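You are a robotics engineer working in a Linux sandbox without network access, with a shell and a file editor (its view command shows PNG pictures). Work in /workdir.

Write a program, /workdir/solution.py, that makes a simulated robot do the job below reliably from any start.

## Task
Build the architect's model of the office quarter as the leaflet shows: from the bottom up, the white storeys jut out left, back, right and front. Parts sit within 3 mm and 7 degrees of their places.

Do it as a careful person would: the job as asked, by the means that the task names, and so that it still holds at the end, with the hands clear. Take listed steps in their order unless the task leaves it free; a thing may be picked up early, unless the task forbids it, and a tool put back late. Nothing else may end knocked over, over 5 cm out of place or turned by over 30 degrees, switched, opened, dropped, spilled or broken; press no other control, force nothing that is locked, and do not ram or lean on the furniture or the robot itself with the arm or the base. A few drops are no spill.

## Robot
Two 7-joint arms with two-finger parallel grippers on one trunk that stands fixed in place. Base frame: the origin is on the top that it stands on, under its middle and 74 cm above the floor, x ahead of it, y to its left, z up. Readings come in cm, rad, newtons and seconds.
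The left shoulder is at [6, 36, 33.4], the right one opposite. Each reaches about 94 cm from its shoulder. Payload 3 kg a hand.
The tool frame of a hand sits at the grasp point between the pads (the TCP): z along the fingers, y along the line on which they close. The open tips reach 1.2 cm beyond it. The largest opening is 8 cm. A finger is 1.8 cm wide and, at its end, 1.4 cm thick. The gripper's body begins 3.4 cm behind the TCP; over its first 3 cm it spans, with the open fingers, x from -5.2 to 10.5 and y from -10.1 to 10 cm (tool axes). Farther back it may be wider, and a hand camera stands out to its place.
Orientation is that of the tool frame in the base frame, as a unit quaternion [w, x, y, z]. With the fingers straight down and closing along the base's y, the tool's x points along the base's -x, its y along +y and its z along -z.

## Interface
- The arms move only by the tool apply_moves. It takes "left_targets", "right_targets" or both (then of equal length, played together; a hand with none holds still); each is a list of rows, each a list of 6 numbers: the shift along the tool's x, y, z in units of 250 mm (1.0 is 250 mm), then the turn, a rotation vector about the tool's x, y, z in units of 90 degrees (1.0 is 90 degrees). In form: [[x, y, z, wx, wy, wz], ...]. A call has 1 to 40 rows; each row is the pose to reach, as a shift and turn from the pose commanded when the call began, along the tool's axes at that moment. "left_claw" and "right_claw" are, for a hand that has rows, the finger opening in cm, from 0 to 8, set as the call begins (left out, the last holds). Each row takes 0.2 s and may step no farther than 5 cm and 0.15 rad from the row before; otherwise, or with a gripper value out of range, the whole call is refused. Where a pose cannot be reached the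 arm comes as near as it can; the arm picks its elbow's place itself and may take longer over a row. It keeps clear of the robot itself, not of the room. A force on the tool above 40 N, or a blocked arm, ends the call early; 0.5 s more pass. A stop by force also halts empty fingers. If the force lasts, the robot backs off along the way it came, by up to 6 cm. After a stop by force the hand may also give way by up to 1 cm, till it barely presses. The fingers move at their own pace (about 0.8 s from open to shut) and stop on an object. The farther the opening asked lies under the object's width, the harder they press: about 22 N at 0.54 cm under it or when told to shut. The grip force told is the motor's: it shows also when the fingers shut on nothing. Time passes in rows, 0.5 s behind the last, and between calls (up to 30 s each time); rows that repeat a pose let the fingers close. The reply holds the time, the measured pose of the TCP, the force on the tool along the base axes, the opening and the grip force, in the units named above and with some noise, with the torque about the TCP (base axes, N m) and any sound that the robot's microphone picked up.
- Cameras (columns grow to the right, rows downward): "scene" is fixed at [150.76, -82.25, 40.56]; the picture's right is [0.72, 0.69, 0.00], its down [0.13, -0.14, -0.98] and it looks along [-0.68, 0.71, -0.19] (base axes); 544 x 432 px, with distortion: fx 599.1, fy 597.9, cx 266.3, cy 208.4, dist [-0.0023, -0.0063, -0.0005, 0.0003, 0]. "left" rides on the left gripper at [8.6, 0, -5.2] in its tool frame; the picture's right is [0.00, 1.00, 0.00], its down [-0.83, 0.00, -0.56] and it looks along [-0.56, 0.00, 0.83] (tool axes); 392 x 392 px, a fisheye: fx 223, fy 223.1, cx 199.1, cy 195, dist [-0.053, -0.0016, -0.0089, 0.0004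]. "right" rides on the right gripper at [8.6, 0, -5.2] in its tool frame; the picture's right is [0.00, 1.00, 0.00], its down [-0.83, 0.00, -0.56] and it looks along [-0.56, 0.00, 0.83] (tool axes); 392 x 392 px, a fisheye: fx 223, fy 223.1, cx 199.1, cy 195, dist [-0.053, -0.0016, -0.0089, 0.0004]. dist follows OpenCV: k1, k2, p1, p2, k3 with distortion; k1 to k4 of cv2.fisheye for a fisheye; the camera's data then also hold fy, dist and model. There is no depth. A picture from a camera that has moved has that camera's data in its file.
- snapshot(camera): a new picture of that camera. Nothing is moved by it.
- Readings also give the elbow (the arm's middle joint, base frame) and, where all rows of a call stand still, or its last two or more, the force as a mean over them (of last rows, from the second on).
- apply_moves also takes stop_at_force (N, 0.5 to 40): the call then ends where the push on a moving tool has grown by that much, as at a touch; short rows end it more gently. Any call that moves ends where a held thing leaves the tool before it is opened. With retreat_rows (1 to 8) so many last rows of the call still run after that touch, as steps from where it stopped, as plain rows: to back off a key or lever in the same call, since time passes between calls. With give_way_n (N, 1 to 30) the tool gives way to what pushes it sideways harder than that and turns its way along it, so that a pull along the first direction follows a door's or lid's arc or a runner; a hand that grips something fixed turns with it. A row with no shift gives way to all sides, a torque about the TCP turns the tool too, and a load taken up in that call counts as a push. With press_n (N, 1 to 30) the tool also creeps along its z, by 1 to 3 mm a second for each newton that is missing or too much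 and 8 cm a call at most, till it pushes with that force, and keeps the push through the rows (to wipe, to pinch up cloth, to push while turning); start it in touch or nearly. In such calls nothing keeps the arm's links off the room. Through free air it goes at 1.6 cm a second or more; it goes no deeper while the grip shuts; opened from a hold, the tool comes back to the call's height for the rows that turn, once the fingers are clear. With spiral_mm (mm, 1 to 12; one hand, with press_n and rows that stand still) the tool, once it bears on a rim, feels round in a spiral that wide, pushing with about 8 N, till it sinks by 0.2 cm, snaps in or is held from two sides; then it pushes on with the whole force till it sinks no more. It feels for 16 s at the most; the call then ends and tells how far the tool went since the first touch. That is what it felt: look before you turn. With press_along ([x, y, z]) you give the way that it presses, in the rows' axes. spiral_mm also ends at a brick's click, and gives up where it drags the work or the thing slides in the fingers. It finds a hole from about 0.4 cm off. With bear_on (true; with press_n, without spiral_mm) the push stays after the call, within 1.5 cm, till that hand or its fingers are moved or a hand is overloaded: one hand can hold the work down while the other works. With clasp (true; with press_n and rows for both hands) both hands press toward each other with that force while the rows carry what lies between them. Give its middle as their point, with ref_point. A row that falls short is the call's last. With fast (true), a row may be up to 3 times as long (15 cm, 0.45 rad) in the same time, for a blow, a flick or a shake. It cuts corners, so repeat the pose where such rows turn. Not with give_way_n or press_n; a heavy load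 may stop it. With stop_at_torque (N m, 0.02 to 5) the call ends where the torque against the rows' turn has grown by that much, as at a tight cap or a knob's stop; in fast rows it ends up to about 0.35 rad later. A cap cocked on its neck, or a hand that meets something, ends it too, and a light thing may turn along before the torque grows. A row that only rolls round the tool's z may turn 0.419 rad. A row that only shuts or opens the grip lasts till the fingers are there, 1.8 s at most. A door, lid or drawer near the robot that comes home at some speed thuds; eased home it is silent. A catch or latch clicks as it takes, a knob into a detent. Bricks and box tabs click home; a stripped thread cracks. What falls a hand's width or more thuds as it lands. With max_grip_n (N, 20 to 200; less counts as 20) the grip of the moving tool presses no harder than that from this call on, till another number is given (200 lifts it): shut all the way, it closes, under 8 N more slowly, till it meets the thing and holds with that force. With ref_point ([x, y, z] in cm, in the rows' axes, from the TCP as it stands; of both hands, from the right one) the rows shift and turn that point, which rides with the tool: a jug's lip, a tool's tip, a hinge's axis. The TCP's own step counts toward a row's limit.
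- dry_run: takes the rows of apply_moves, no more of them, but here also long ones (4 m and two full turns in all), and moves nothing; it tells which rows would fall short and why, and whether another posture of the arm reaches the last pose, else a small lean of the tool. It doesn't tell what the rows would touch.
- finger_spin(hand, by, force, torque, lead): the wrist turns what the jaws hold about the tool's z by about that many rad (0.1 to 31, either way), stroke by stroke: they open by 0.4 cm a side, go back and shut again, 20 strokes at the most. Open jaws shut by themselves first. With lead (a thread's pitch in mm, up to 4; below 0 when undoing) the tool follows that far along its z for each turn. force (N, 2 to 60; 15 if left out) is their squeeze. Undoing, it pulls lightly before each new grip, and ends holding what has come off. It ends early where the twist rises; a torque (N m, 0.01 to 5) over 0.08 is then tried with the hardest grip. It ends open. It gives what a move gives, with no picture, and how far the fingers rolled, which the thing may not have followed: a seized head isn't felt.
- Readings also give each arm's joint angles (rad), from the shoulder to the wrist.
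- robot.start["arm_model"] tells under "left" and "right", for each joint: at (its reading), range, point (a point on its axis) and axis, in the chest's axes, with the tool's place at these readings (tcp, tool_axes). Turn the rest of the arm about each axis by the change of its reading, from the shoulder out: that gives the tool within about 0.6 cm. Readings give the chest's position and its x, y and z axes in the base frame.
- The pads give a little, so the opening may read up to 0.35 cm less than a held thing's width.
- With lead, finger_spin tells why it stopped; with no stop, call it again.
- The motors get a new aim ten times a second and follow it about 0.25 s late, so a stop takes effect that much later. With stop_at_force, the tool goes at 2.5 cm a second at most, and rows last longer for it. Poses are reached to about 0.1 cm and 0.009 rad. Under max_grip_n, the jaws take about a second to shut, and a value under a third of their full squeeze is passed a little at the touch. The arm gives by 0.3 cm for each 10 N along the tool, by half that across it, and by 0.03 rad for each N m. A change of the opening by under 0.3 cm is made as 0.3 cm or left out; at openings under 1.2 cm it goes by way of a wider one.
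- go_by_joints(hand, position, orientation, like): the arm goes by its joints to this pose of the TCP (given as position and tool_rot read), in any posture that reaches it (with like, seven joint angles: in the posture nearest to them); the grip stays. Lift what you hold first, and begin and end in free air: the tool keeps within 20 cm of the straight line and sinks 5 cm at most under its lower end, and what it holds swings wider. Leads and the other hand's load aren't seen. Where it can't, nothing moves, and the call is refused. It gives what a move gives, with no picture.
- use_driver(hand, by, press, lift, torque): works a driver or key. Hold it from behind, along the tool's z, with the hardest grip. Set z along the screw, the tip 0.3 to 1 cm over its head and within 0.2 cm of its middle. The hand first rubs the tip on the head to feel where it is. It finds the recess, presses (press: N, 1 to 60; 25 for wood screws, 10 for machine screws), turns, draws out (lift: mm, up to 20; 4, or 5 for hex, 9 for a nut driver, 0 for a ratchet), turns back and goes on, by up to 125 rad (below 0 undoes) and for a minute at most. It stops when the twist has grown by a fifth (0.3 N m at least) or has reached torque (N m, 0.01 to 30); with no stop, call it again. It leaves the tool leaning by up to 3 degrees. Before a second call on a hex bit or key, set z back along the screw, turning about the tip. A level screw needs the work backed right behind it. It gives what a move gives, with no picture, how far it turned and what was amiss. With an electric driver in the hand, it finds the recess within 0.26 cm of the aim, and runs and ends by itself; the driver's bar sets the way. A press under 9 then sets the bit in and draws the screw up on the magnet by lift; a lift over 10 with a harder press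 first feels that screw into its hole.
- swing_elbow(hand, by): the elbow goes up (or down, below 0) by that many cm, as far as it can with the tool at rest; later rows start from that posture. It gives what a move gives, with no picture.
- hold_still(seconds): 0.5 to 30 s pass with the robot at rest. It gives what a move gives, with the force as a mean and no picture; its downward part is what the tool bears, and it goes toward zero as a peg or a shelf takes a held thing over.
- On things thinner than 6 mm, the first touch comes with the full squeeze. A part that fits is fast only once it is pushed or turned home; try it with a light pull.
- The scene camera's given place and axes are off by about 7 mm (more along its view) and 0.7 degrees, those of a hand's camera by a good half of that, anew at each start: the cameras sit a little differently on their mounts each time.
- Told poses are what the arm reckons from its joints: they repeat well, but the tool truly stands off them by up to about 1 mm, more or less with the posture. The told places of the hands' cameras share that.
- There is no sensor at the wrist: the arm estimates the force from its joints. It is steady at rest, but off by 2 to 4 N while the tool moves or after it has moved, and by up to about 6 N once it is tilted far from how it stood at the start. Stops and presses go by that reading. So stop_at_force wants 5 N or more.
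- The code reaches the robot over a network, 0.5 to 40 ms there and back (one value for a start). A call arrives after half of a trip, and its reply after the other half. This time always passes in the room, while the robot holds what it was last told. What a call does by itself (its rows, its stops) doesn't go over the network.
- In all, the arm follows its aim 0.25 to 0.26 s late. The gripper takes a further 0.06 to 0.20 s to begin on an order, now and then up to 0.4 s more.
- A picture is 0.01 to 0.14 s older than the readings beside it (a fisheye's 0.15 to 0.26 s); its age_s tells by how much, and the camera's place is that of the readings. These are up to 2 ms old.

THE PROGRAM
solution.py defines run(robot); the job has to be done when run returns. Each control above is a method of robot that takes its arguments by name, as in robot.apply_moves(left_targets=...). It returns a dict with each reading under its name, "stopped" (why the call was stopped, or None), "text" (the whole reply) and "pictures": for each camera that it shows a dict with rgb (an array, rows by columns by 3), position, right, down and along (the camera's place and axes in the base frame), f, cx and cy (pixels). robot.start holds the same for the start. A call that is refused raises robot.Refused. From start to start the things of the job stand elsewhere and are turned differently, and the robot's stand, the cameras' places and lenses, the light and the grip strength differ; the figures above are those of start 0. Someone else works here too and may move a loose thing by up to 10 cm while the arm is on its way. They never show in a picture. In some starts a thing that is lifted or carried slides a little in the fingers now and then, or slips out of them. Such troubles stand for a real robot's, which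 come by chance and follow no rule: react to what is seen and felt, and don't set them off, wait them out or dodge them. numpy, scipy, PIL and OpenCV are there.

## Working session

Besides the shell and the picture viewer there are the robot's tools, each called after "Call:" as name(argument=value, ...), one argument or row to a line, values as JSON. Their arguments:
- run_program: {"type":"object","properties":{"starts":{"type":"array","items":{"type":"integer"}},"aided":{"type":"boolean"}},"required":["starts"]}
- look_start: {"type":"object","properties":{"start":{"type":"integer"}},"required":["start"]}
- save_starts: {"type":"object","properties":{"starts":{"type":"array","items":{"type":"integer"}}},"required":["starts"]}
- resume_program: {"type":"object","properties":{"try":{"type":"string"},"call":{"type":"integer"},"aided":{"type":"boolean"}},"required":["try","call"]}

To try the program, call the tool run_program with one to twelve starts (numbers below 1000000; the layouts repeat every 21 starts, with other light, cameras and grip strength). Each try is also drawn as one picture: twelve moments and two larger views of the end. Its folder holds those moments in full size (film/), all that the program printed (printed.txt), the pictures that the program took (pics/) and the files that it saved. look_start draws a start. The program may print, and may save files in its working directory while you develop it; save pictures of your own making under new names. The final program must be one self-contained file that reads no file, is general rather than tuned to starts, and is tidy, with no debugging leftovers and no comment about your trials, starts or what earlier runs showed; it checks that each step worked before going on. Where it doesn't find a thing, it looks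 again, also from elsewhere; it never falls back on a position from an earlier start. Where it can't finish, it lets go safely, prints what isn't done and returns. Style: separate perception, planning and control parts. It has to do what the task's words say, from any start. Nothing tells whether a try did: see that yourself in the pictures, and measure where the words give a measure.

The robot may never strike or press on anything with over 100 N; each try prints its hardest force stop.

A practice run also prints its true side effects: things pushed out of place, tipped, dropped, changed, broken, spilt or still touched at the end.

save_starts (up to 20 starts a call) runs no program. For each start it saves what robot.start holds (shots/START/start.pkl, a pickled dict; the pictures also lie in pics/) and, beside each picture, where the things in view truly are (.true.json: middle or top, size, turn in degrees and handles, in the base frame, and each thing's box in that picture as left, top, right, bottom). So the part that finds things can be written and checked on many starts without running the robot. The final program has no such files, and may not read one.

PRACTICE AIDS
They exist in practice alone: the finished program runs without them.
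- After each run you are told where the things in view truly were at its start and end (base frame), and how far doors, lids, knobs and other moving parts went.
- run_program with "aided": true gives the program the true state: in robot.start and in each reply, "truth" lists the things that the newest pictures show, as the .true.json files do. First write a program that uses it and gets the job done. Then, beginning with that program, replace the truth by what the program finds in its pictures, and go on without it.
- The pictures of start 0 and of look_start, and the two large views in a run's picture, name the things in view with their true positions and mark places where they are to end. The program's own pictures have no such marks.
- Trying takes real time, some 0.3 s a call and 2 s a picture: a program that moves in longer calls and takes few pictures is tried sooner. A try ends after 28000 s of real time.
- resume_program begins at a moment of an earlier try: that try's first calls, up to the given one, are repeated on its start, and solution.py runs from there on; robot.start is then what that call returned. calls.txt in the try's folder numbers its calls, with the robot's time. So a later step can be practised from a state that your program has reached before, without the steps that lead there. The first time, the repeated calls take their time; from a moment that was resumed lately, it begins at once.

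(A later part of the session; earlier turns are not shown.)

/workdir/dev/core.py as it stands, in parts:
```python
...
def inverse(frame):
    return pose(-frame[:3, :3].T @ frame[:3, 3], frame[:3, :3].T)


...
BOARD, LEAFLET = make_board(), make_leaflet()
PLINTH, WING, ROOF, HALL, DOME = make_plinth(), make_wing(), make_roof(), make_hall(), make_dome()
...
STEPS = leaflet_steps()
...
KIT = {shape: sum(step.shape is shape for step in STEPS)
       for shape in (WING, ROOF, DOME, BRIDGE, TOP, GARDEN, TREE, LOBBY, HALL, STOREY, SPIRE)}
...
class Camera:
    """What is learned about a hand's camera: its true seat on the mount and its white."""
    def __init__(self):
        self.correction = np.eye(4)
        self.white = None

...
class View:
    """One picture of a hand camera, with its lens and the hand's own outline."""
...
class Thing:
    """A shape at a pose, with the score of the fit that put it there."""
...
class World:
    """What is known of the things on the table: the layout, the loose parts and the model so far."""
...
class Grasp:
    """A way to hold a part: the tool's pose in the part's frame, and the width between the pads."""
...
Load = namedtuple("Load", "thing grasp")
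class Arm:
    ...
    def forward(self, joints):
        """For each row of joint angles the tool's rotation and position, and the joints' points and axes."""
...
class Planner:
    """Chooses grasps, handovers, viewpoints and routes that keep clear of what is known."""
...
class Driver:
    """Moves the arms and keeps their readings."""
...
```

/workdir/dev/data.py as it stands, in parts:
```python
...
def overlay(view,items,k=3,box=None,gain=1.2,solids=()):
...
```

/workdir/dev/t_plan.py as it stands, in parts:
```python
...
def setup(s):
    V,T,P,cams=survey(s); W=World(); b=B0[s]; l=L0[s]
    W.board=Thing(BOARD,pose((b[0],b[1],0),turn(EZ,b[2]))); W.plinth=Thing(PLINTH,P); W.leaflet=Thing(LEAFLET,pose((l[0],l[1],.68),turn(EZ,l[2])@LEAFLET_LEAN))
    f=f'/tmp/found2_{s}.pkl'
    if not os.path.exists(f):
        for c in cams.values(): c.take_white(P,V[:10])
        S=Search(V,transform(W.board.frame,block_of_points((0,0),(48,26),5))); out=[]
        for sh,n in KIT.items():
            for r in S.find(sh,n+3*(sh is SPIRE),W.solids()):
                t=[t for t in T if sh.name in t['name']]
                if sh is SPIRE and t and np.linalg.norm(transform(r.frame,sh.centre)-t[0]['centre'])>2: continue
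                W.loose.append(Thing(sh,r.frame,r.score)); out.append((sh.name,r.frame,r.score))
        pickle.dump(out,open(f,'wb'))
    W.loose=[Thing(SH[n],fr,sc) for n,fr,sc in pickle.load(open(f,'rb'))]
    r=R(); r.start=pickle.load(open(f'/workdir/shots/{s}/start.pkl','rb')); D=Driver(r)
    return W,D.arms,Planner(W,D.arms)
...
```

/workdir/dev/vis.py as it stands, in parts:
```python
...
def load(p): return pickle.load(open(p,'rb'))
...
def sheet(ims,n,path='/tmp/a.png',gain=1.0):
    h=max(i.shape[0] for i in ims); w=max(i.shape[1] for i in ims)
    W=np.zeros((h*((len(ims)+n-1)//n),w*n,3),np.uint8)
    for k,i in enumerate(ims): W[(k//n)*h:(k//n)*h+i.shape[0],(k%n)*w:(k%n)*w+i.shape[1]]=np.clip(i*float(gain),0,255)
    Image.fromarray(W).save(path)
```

```bash
cd /workdir && ls runs/009_start10 | head -50 && cat runs/009_start10/log.txt | cut -c1-260 && tail -12 runs/009_start10/calls.txt | cut -c1-300
```

```text
calls.txt
film
film.png
log.txt
pics
printed.txt
solution.py
v000.pkl
v001.pkl
v002.pkl
v003.pkl
v004.pkl
v005.pkl
v006.pkl
v007.pkl
v008.pkl
v009.pkl
v010.pkl
v011.pkl
v012.pkl
v013.pkl
v014.pkl
v015.pkl
v016.pkl
v017.pkl
v018.pkl
v019.pkl
v020.pkl
v021.pkl
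v022.pkl
v023.pkl
v024.pkl
v025.pkl
v026.pkl
v027.pkl
v028.pkl
[52 c8 p2] scan plinth 0.40 [47.69  9.26  0.86] lean 0.0 yaw -3.3 3.6s
[54 c8 p2] scan board 0.31 [53.63 12.55 -0.  ] lean 0.0 yaw 89.5 1.7s
[55 c8 p2] scan leaflet 0.47 [29.11  7.77  0.65] lean 29.8 yaw 86.3 1.0s
[276 c57 p25] calibrated [47.57  9.21  0.84] lean 0.0 yaw -3.1 [array([-0.03, -0.46, -0.21, -0.38, -0.  , -0.21]), array([-0.01,  0.39, -0.5 ,  0.24,  0.13,  0.15])]
[276 c57 p25] layout [53.58 12.46 -0.01] lean 0.1 yaw 89.7 [28.88  7.63  0.66] lean 29.9 yaw 86.5
[279 c57 p25] find wing floor 2.2s 
      0.53 [57.52 43.39  0.9 ] lean 0.0 yaw 85.7 truth d [-0.08 -0.01 -0.05] tilt 0/0.0 dyaw -0.3 
      0.50 [66.21 41.26  0.9 ] lean 0.0 yaw 19.1 truth d [-0.09 -0.04 -0.05] tilt 0/0.0 dyaw 0.1
[280 c57 p25] find solar roof 1.1s 
      0.69 [47.33 45.83  0.91] lean 0.0 yaw 17.1 truth d [-0.07 -0.07 -0.04] tilt 0/0.0 dyaw 0.1
[281 c57 p25] find dome 1.0s 
      0.77 [51.65 27.91  0.9 ] lean 0.0 yaw -123.9 truth d [-0.05  0.01 -0.  ] tilt 0/0.0 dyaw -0.0
[282 c57 p25] find footbridge 1.5s 
      0.48 [39.17 30.19  0.9 ] lean 0.0 yaw 135.3 truth d [-0.03 -0.01 -0.05] tilt 0/0.0 dyaw -0.7
[285 c57 p25] find tower top 2.6s 
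      0.43 [ 36.58 -10.89   0.66] lean 16.0 yaw 51.0 truth d [-0.05  0.02  0.01] tilt 16/16.0 dyaw 2.0
[358 c64 p28] look_closer 
      0.45 [ 36.56 -10.88   0.61] lean 15.5 yaw 50.6 truth d [-0.06  0.02 -0.03] tilt 16/15.5 dyaw 1.6
[359 c64 p28] find roof garden 1.4s 
      0.58 [48.67 -7.07  0.91] lean 0.0 yaw 81.6 truth d [-0.03 -0.07 -0.04] tilt 0/0.0 dyaw -0.4
[364 c64 p28] find tree 5.1s 
      0.63 [71.86  6.    1.95] lean 88.3 yaw -102.7 truth far 
      0.60 [66.25 -2.12  1.94] lean 88.2 yaw 131.8 truth d [-0.09 -0.06  0.02] tilt 90/88.2 dyaw 0.0 
      0.59 [70.31 18.32 -0.  ] lean 0.0 yaw -72.3 truth far 
      0.52 [65.56 23.17  3.53] lean 113.3 yaw 91.2 truth far
[365 c64 p28] find lobby block 1.1s 
      0.53 [69.37 -7.47  0.9 ] lean 0.0 yaw 64.9 truth d [-0.03 -0.07 -0.05] tilt 0/0.0 dyaw -0.1
[366 c64 p28] find round hall 1.2s 
      0.60 [65.17 32.35  0.9 ] lean 0.0 yaw -2.3 truth d [-0.03 -0.05 -0.05] tilt 0/0.0 dyaw -0.0
[383 c64 p28] find storey 16.8s 
      0.49 [ 49.22 -19.55   0.91] lean 0.0 yaw 92.7 truth d [-0.04 -0.05 -0.04] tilt 0/0.0 dyaw -0.3 
      0.47 [58.67 -8.71  0.9 ] lean 0.0 yaw 95.8 truth d [-0.06 -0.02 -0.05] tilt 0/0.0 dyaw -0.2 
      0.28 [ 58.02 -17.08   1.74] lean 21.6 yaw -89.0 truth d [-0.02  0.08  0.74] tilt 0/21.6 dyaw 1.0
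[458 c67 p29]    stopped: stopped in row 23 (left hand): the arm was blocked (upper arm on something outside); the commanded pose is now
[458 c67 p29] TROUBLE the job ends None
[463 c68 p29]    stopped: stopped in row 3 (left hand): the arm was blocked (upper arm on something outside); the commanded pose is now 
[463 c68 p29] end
57 137.2 s snapshot
58 154.5 s apply_moves
59 154.5 s snapshot
60 160.6 s apply_moves
61 160.6 s snapshot
62 167.7 s apply_moves
63 172.8 s apply_moves
64 172.9 s snapshot
65 204.8 s apply_moves
66 204.8 s snapshot
67 209.9 s apply_moves
68 211.8 s apply_moves
```

View /workdir/runs/009_start10/film.png

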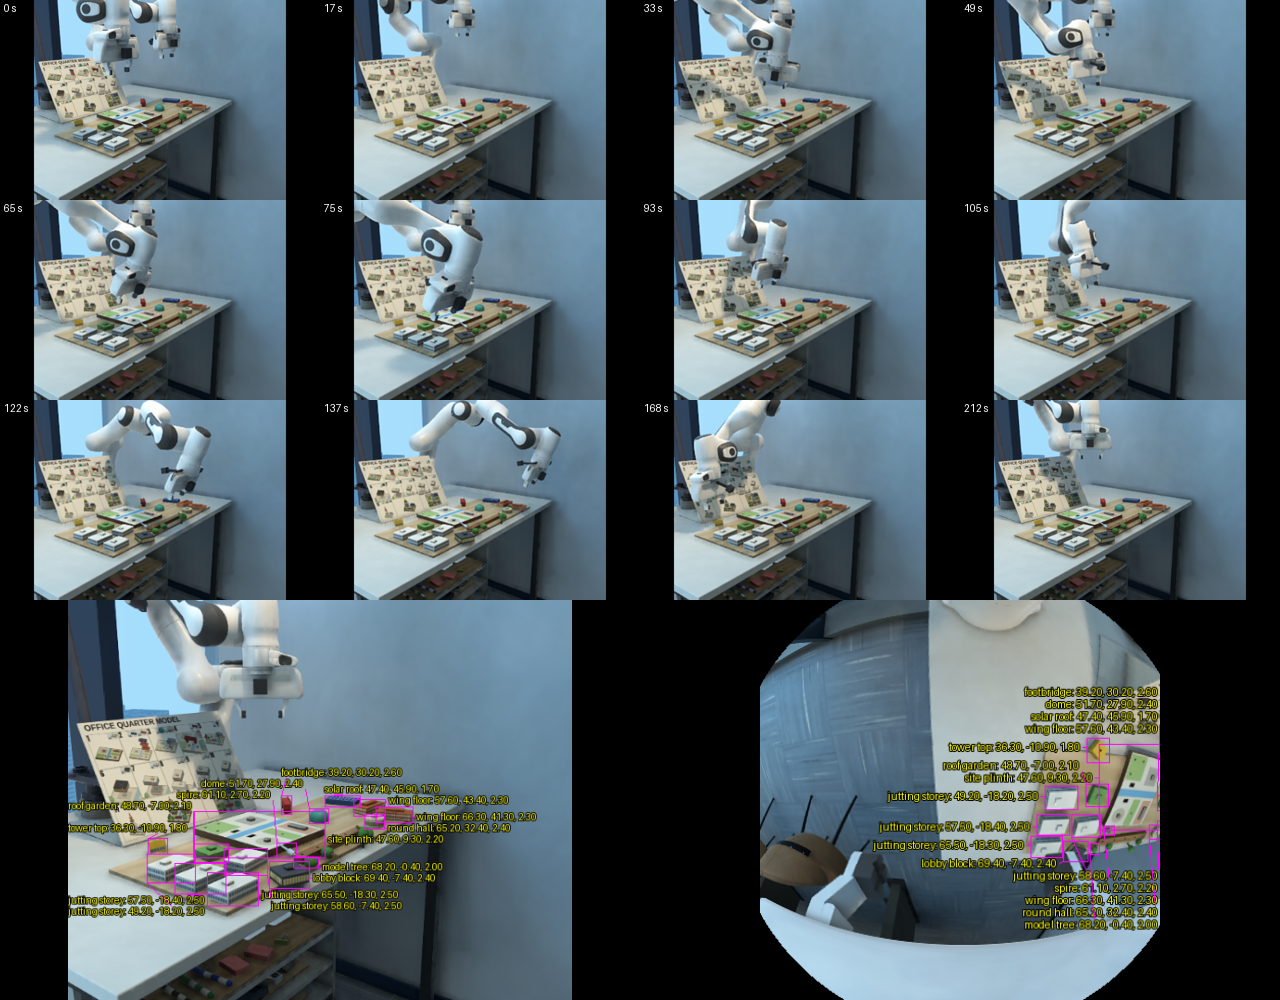

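```bash
cd /workdir && cat > dev/lr.py <<'E'
from data import *
SH={s.name:s for s in KIT}
class R: pass
def arms_of(s=0):
    r=R(); r.start=pickle.load(open(f'/workdir/shots/{s}/start.pkl','rb')); return Driver(r).arms
class Run:
    def __init__(s,d,cal=-1):
        s.d='/workdir/runs/'+d; s.P=[pickle.load(open(f,'rb')) for f in sorted(glob.glob(s.d+'/v*.pkl'))]
        s.cams={'left':Camera(),'right':Camera()}
        for p in s.P:
            s.cams[p['side']].correction=p['correction']; s.cams[p['side']].white=p['white']
    def view(s,n):
        p=s.P[n]; v=View(p['pic'],s.cams[p['side']],p['tool'],p['opening']); v.pic=p['pic']; v.truth=p['truth']; v.n=n; return v
    def world(s,n):
        w=s.P[n]['world']; W=World()
        W.board,W.leaflet,W.plinth=Thing(BOARD,w['board']),Thing(LEAFLET,w['leaflet']),Thing(PLINTH,w['plinth'])
        W.loose=[Thing(SH[a],f,sc) for a,f,sc in w['loose']]; W.seated={i:Thing(STEPS[i].shape,f) for i,f in w['seated'].items()}
        return W
    def planner(s,n):
        W=s.world(n); arms=arms_of()
        for a in arms:
            q=s.P[n]['arms'][a.side]; a.tool,a.joints,a.opening=q['tool'],q['joints'],q['opening']; a.camera=s.cams[a.side]
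            if q['load']: a.load=Load(Thing(SH[q['load'][0]],a.tool@inverse(q['load'][1])),Grasp(SH[q['load'][0]],*q['load'][1:]))
        return W,arms,Planner(W,arms)
    def show(s,ns,k=2,box=None,cols=3,wn=None):
        ims=[]
        for n in ns:
            W=s.world(wn if wn is not None else min(n+1,len(s.P)-1)); it=[(t.shape,t.frame) for t in W.loose+list(W.seated.values())+[W.plinth]]
            for q in s.P[n]['arms'].values():
                if q['load']: it.append((SH[q['load'][0]],q['tool']@inverse(q['load'][1])))
            im=overlay(s.view(n),it,k,box); cv2.putText(im,str(n),(3,14),0,.5,(255,255,255)); ims.append(im)
        vis.sheet(ims,cols)
E
cd dev; python3 - <<'E'
from lr import *
A=arms_of()[0]
print(A.limits.T)
for d in ('009_start10','009_start1','009_start0'):
    r=Run(d); print(d)
    for n,p in enumerate(r.P):
        q=p['arms']['left']
        if n%3==0 or n>len(r.P)-4: print(n,p['side'],q['tool'][:3,3].round(0),q['joints'].round(2),A.forward(q['joints'][None])[2][0,3].round(0))
E
```

```text
[[-2.862 -1.728 -2.862  0.105 -2.862 -0.576 -3.648]
 [ 2.862  1.728  2.862  3.037  2.862  3.124  2.077]]
009_start10
0 left [54. 20. 34.] [0.12 0.1  0.16 1.88 0.09 1.53 0.26] [17. 33. 64.]
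3 right [30. 42. 38.] [-0.08 -1.06 -0.12  2.76 -0.11  1.44 -0.12] [-17.  35.  56.]
6 right [30. 42. 38.] [-0.08 -1.06 -0.12  2.76 -0.11  1.44 -0.12] [-17.  35.  56.]
9 right [30. 42. 38.] [-0.08 -1.06 -0.12  2.76 -0.11  1.44 -0.12] [-17.  35.  56.]
12 left [48.  8. 17.] [-0.01  0.11  0.56  2.45  0.35  0.52  1.64] [16. 32. 64.]
15 left [49.  9. 17.] [-0.26  0.13  0.81  2.47 -0.61  0.47 -1.9 ] [17. 33. 64.]
18 left [71. 12. 15.] [ 0.07  0.97  0.41  1.08 -0.2   1.52  0.43] [36. 31. 45.]
21 left [44. 29. 15.] [-0.32  0.07  0.48  2.48  0.03  0.98  0.14] [16. 35. 64.]
24 left [71. 44. 15.] [-0.32  0.82  0.3   1.3  -0.24  1.45  0.  ] [34. 43. 49.]
26 left [ 35. -12.  10.] [ 0.51  0.5   0.52  2.09 -0.48  0.77  0.92] [23. 22. 58.]
27 left [ 35. -12.  10.] [ 0.02  0.74  1.04  2.13 -1.09  0.85 -2.51] [30. 29. 54.]
28 left [ 57. -17.  11.] [ 0.26  0.96  0.72  1.44 -0.78  0.9  -1.34] [33. 23. 46.]
009_start1
0 left [54. 20. 34.] [0.1  0.1  0.18 1.88 0.09 1.53 0.27] [17. 33. 64.]
3 right [30. 42. 38.] [-0.09 -1.06 -0.12  2.76 -0.1   1.44 -0.13] [-18.  35.  56.]
6 right [30. 42. 38.] [-0.09 -1.06 -0.12  2.76 -0.1   1.44 -0.13] [-18.  35.  56.]
9 right [30. 42. 38.] [-0.09 -1.06 -0.12  2.76 -0.1   1.44 -0.13] [-18.  35.  56.]
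12 left [49. 12. 17.] [-0.04  0.1   0.5   2.45  0.36  0.55  1.55] [17. 32. 64.]
15 left [50. 13. 17.] [-0.3   0.1   0.75  2.51 -0.57  0.41 -2.02] [16. 33. 64.]
18 left [71. 13. 15.] [ 0.1   0.98  0.38  1.04 -0.17  1.54  0.4 ] [36. 30. 45.]
21 left [44. 29. 15.] [-0.29  0.07  0.45  2.48  0.04  0.99  0.14] [16. 35. 64.]
24 left [71. 45. 15.] [-0.3   0.82  0.26  1.29 -0.22  1.46 -0.01] [34. 42. 49.]
27 left [64.  4. 11.] [0.29 0.81 0.22 1.44 0.02 1.23 1.73] [33. 26. 49.]
30 left [43. 20. 11.] [-0.31  0.06  0.71  2.71 -0.08  0.39 -1.1 ] [15. 33. 65.]
33 left [43. 20. 13.] [-0.33 -0.03  0.76  2.72  0.05  0.44 -1.19] [13. 32. 65.]
36 left [43. 20. 15.] [-0.31 -0.1   0.75  2.71  0.16  0.51 -1.28] [10. 31. 65.]
39 left [54. 21. 11.] [-0.18  0.31  0.46  2.36 -0.27  0.52  0.23] [23. 35. 61.]
42 left [60.  9. 15.] [ 0.02  0.53  0.54  1.88 -0.52  1.01 -0.15] [28. 31. 57.]
45 left [71. 11.  9.] [-0.    0.8   0.43  1.6  -0.32  0.82  0.28] [34. 33. 50.]
48 left [44. 33. 10.] [-0.71  0.13  0.72  2.61  0.04  0.69  0.57] [17. 39. 64.]
51 left [48. 25. 15.] [-0.55  0.23  0.85  2.35 -0.33  1.03  0.7 ] [20. 37. 63.]
54 left [38. 41. 15.] [-0.44 -0.12  0.24  2.72  0.21  0.91 -0.54] [10. 36. 66.]
57 left [47. 35. 10.] [-0.59  0.32  0.52  2.36  0.07  1.    0.49] [22. 42. 61.]
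60 left [70. 27. 11.] [-0.38  0.7   0.57  1.8  -0.5   0.79  0.22] [31. 41. 53.]
63 left [49. 20.  7.] [-0.34  0.37  0.61  2.5  -0.59  0.39  0.53] [24. 38. 60.]
66 left [44. 19. 15.] [-0.51  0.18  0.87  2.41  0.    0.98  0.37] [19. 36. 64.]
69 left [71. 35. 15.] [-0.39  0.84  0.56  1.35 -0.38  1.46  0.22] [34. 43. 49.]
72 left [43. 49. 15.] [-0.81  0.04  0.57  2.54 -0.46  0.89 -0.34] [15. 39. 65.]
75 left [45. 44. 14.] [-0.68  0.18  0.6   2.4  -0.45  1.13 -1.04] [18. 40. 63.]
78 left [45. 44. 14.] [-0.87  0.21  0.61  2.36  0.04  1.15  1.02] [18. 43. 63.]
81 left [70.  7. 15.] [-0.13  0.97  0.7   1.28 -0.19  1.26  0.92] [36. 35. 46.]
84 left [44. 21. 15.] [-0.68  0.18  1.    2.44 -0.03  0.98  0.36] [18. 37. 64.]
87 left [71. 37. 15.] [-0.46  0.87  0.63  1.35 -0.43  1.48  0.22] [34. 44. 49.]
90 left [39. 38. 15.] [-0.88 -0.18  0.94  2.71 -0.07  0.87  0.24] [11. 31. 65.]
93 left [58. 12. 15.] [-0.36  0.7   0.86  1.81 -0.36  1.24  0.65] [31. 39. 54.]
96 left [58. 28. 15.] [-0.65  0.56  0.84  1.98 -0.36  1.2   0.4 ] [27. 44. 57.]
99 left [58. 44. 15.] [-0.87  0.55  0.79  1.96 -0.43  1.23  0.16] [24. 49. 57.]
102 left [37. 46. 15.] [-1.04 -0.15  0.71  2.7   0.22  0.94 -0.69] [11. 35. 66.]
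103 left [37. 39. 15.] [-0.98 -0.35  1.06  2.8   0.14  0.84  0.06] [ 8. 26. 64.]
104 left [42. 43. 14.] [-1.29  0.22  1.03  2.45 -0.03  1.12  1.09] [16. 45. 63.]
009_start0
0 left [54. 20. 34.] [0.05 0.1  0.24 1.88 0.09 1.53 0.27] [17. 33. 64.]
3 right [30. 42. 38.] [-0.13 -1.04 -0.09  2.75 -0.08  1.44 -0.17] [-17.  34.  56.]
6 right [30. 42. 38.] [-0.13 -1.04 -0.09  2.75 -0.08  1.44 -0.17] [-17.  34.  56.]
9 right [30. 42. 38.] [-0.13 -1.04 -0.09  2.75 -0.08  1.44 -0.17] [-17.  34.  56.]
12 left [49. 12. 17.] [-0.09  0.12  0.56  2.44  0.33  0.55  1.59] [17. 33. 64.]
15 left [50. 12. 17.] [-0.42  0.14  0.88  2.48 -0.62  0.44 -1.96] [17. 34. 64.]
18 left [71. 12. 15.] [ 0.06  1.    0.45  1.03 -0.22  1.54  0.44] [36. 30. 44.]
21 left [44. 28. 15.] [-0.35  0.08  0.54  2.48  0.04  0.99  0.16] [16. 35. 64.]
24 left [71. 44. 15.] [-0.34  0.82  0.32  1.31 -0.26  1.45  0.02] [34. 43. 49.]
27 left [ 36. -16.  10.] [ 0.11  0.84  1.03  1.98 -1.1   0.94 -2.51] [31. 26. 51.]
30 right [30. 42. 39.] [-0.28 -1.05  0.03  2.75  0.02  1.44 -0.27] [-16.  29.  56.]
33 left [70. 10. 11.] [ 0.3   0.64  0.16  1.8  -1.07  0.65 -2.13] [30. 27. 54.]
36 left [ 37. -19.  11.] [ 0.4   0.7   0.73  1.9  -0.82  0.81 -2.65] [27. 21. 54.]
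39 left [67.  7. 12.] [ 0.11  0.65  0.4   1.8  -0.9   0.68 -2.77] [31. 30. 54.]
42 left [43. 20.  6.] [ 0.12  0.26  0.24  2.68 -0.28  0.23 -0.94] [21. 32. 62.]
45 left [43. 20.  8.] [ 0.06  0.15  0.32  2.7  -0.16  0.3  -1.04] [18. 33. 63.]
48 left [43. 17. 10.] [ 0.12  0.12  0.33  2.67 -0.12  0.36 -1.02] [17. 32. 64.]
51 left [55. 21.  6.] [ 0.21  0.4   0.09  2.35 -0.08  0.39  0.11] [25. 31. 59.]
54 left [67. 12. 15.] [ 0.23  0.74  0.26  1.43 -0.37  1.34 -1.13] [32. 28. 51.]
57 left [69. 12. 14.] [0.25 0.86 0.   1.24 0.39 1.47 1.4 ] [34. 29. 48.]
60 left [55. 22. 13.] [-0.37  0.28  0.59  2.36  0.19  0.58 -1.8 ] [22. 37. 62.]
63 left [54. 11. 11.] [ 0.06  0.44  0.48  2.12 -0.59  0.85 -0.61] [26. 31. 59.]
66 left [30. 37. 23.] [-0.3  -0.64  0.37  2.88  0.06  1.25  0.05] [-5. 29. 63.]
69 left [70. 12.  7.] [-0.04  0.84  0.47  1.61 -0.48  0.82  0.32] [35. 33. 49.]
72 left [49. 20.  7.] [-0.23  0.34  0.51  2.51 -0.49  0.36  0.45] [24. 36. 61.]
75 left [ 55. -25.   7.] [ 0.62  1.21  0.53  0.92 -0.56  1.14  0.19] [30. 14. 38.]
78 left [60. 14.  9.] [-0.11  0.53  0.48  2.09 -0.42  0.6   0.41] [29. 35. 57.]
81 right [ 54. -12.  15.] [-0.36  1.15  1.15  1.92 -0.31  0.47 -0.78] [37. 40. 43.]
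84 left [58. 19. 15.] [-0.46  0.61  0.82  1.9  -0.32  1.21  0.52] [29. 41. 56.]
87 left [58. 35. 15.] [-0.7   0.52  0.77  1.99 -0.35  1.2   0.27] [26. 45. 58.]
89 left [43. 49. 15.] [-0.97  0.04  0.73  2.54 -0.48  0.89 -0.33] [15. 39. 65.]
90 left [57. 49. 15.] [-0.85  0.48  0.74  2.03 -0.69  1.18 -0.18] [23. 47. 59.]
91 left [70. 49. 15.] [-0.58  0.84  0.64  1.43 -0.75  1.44 -0.23] [32. 47. 50.]
```

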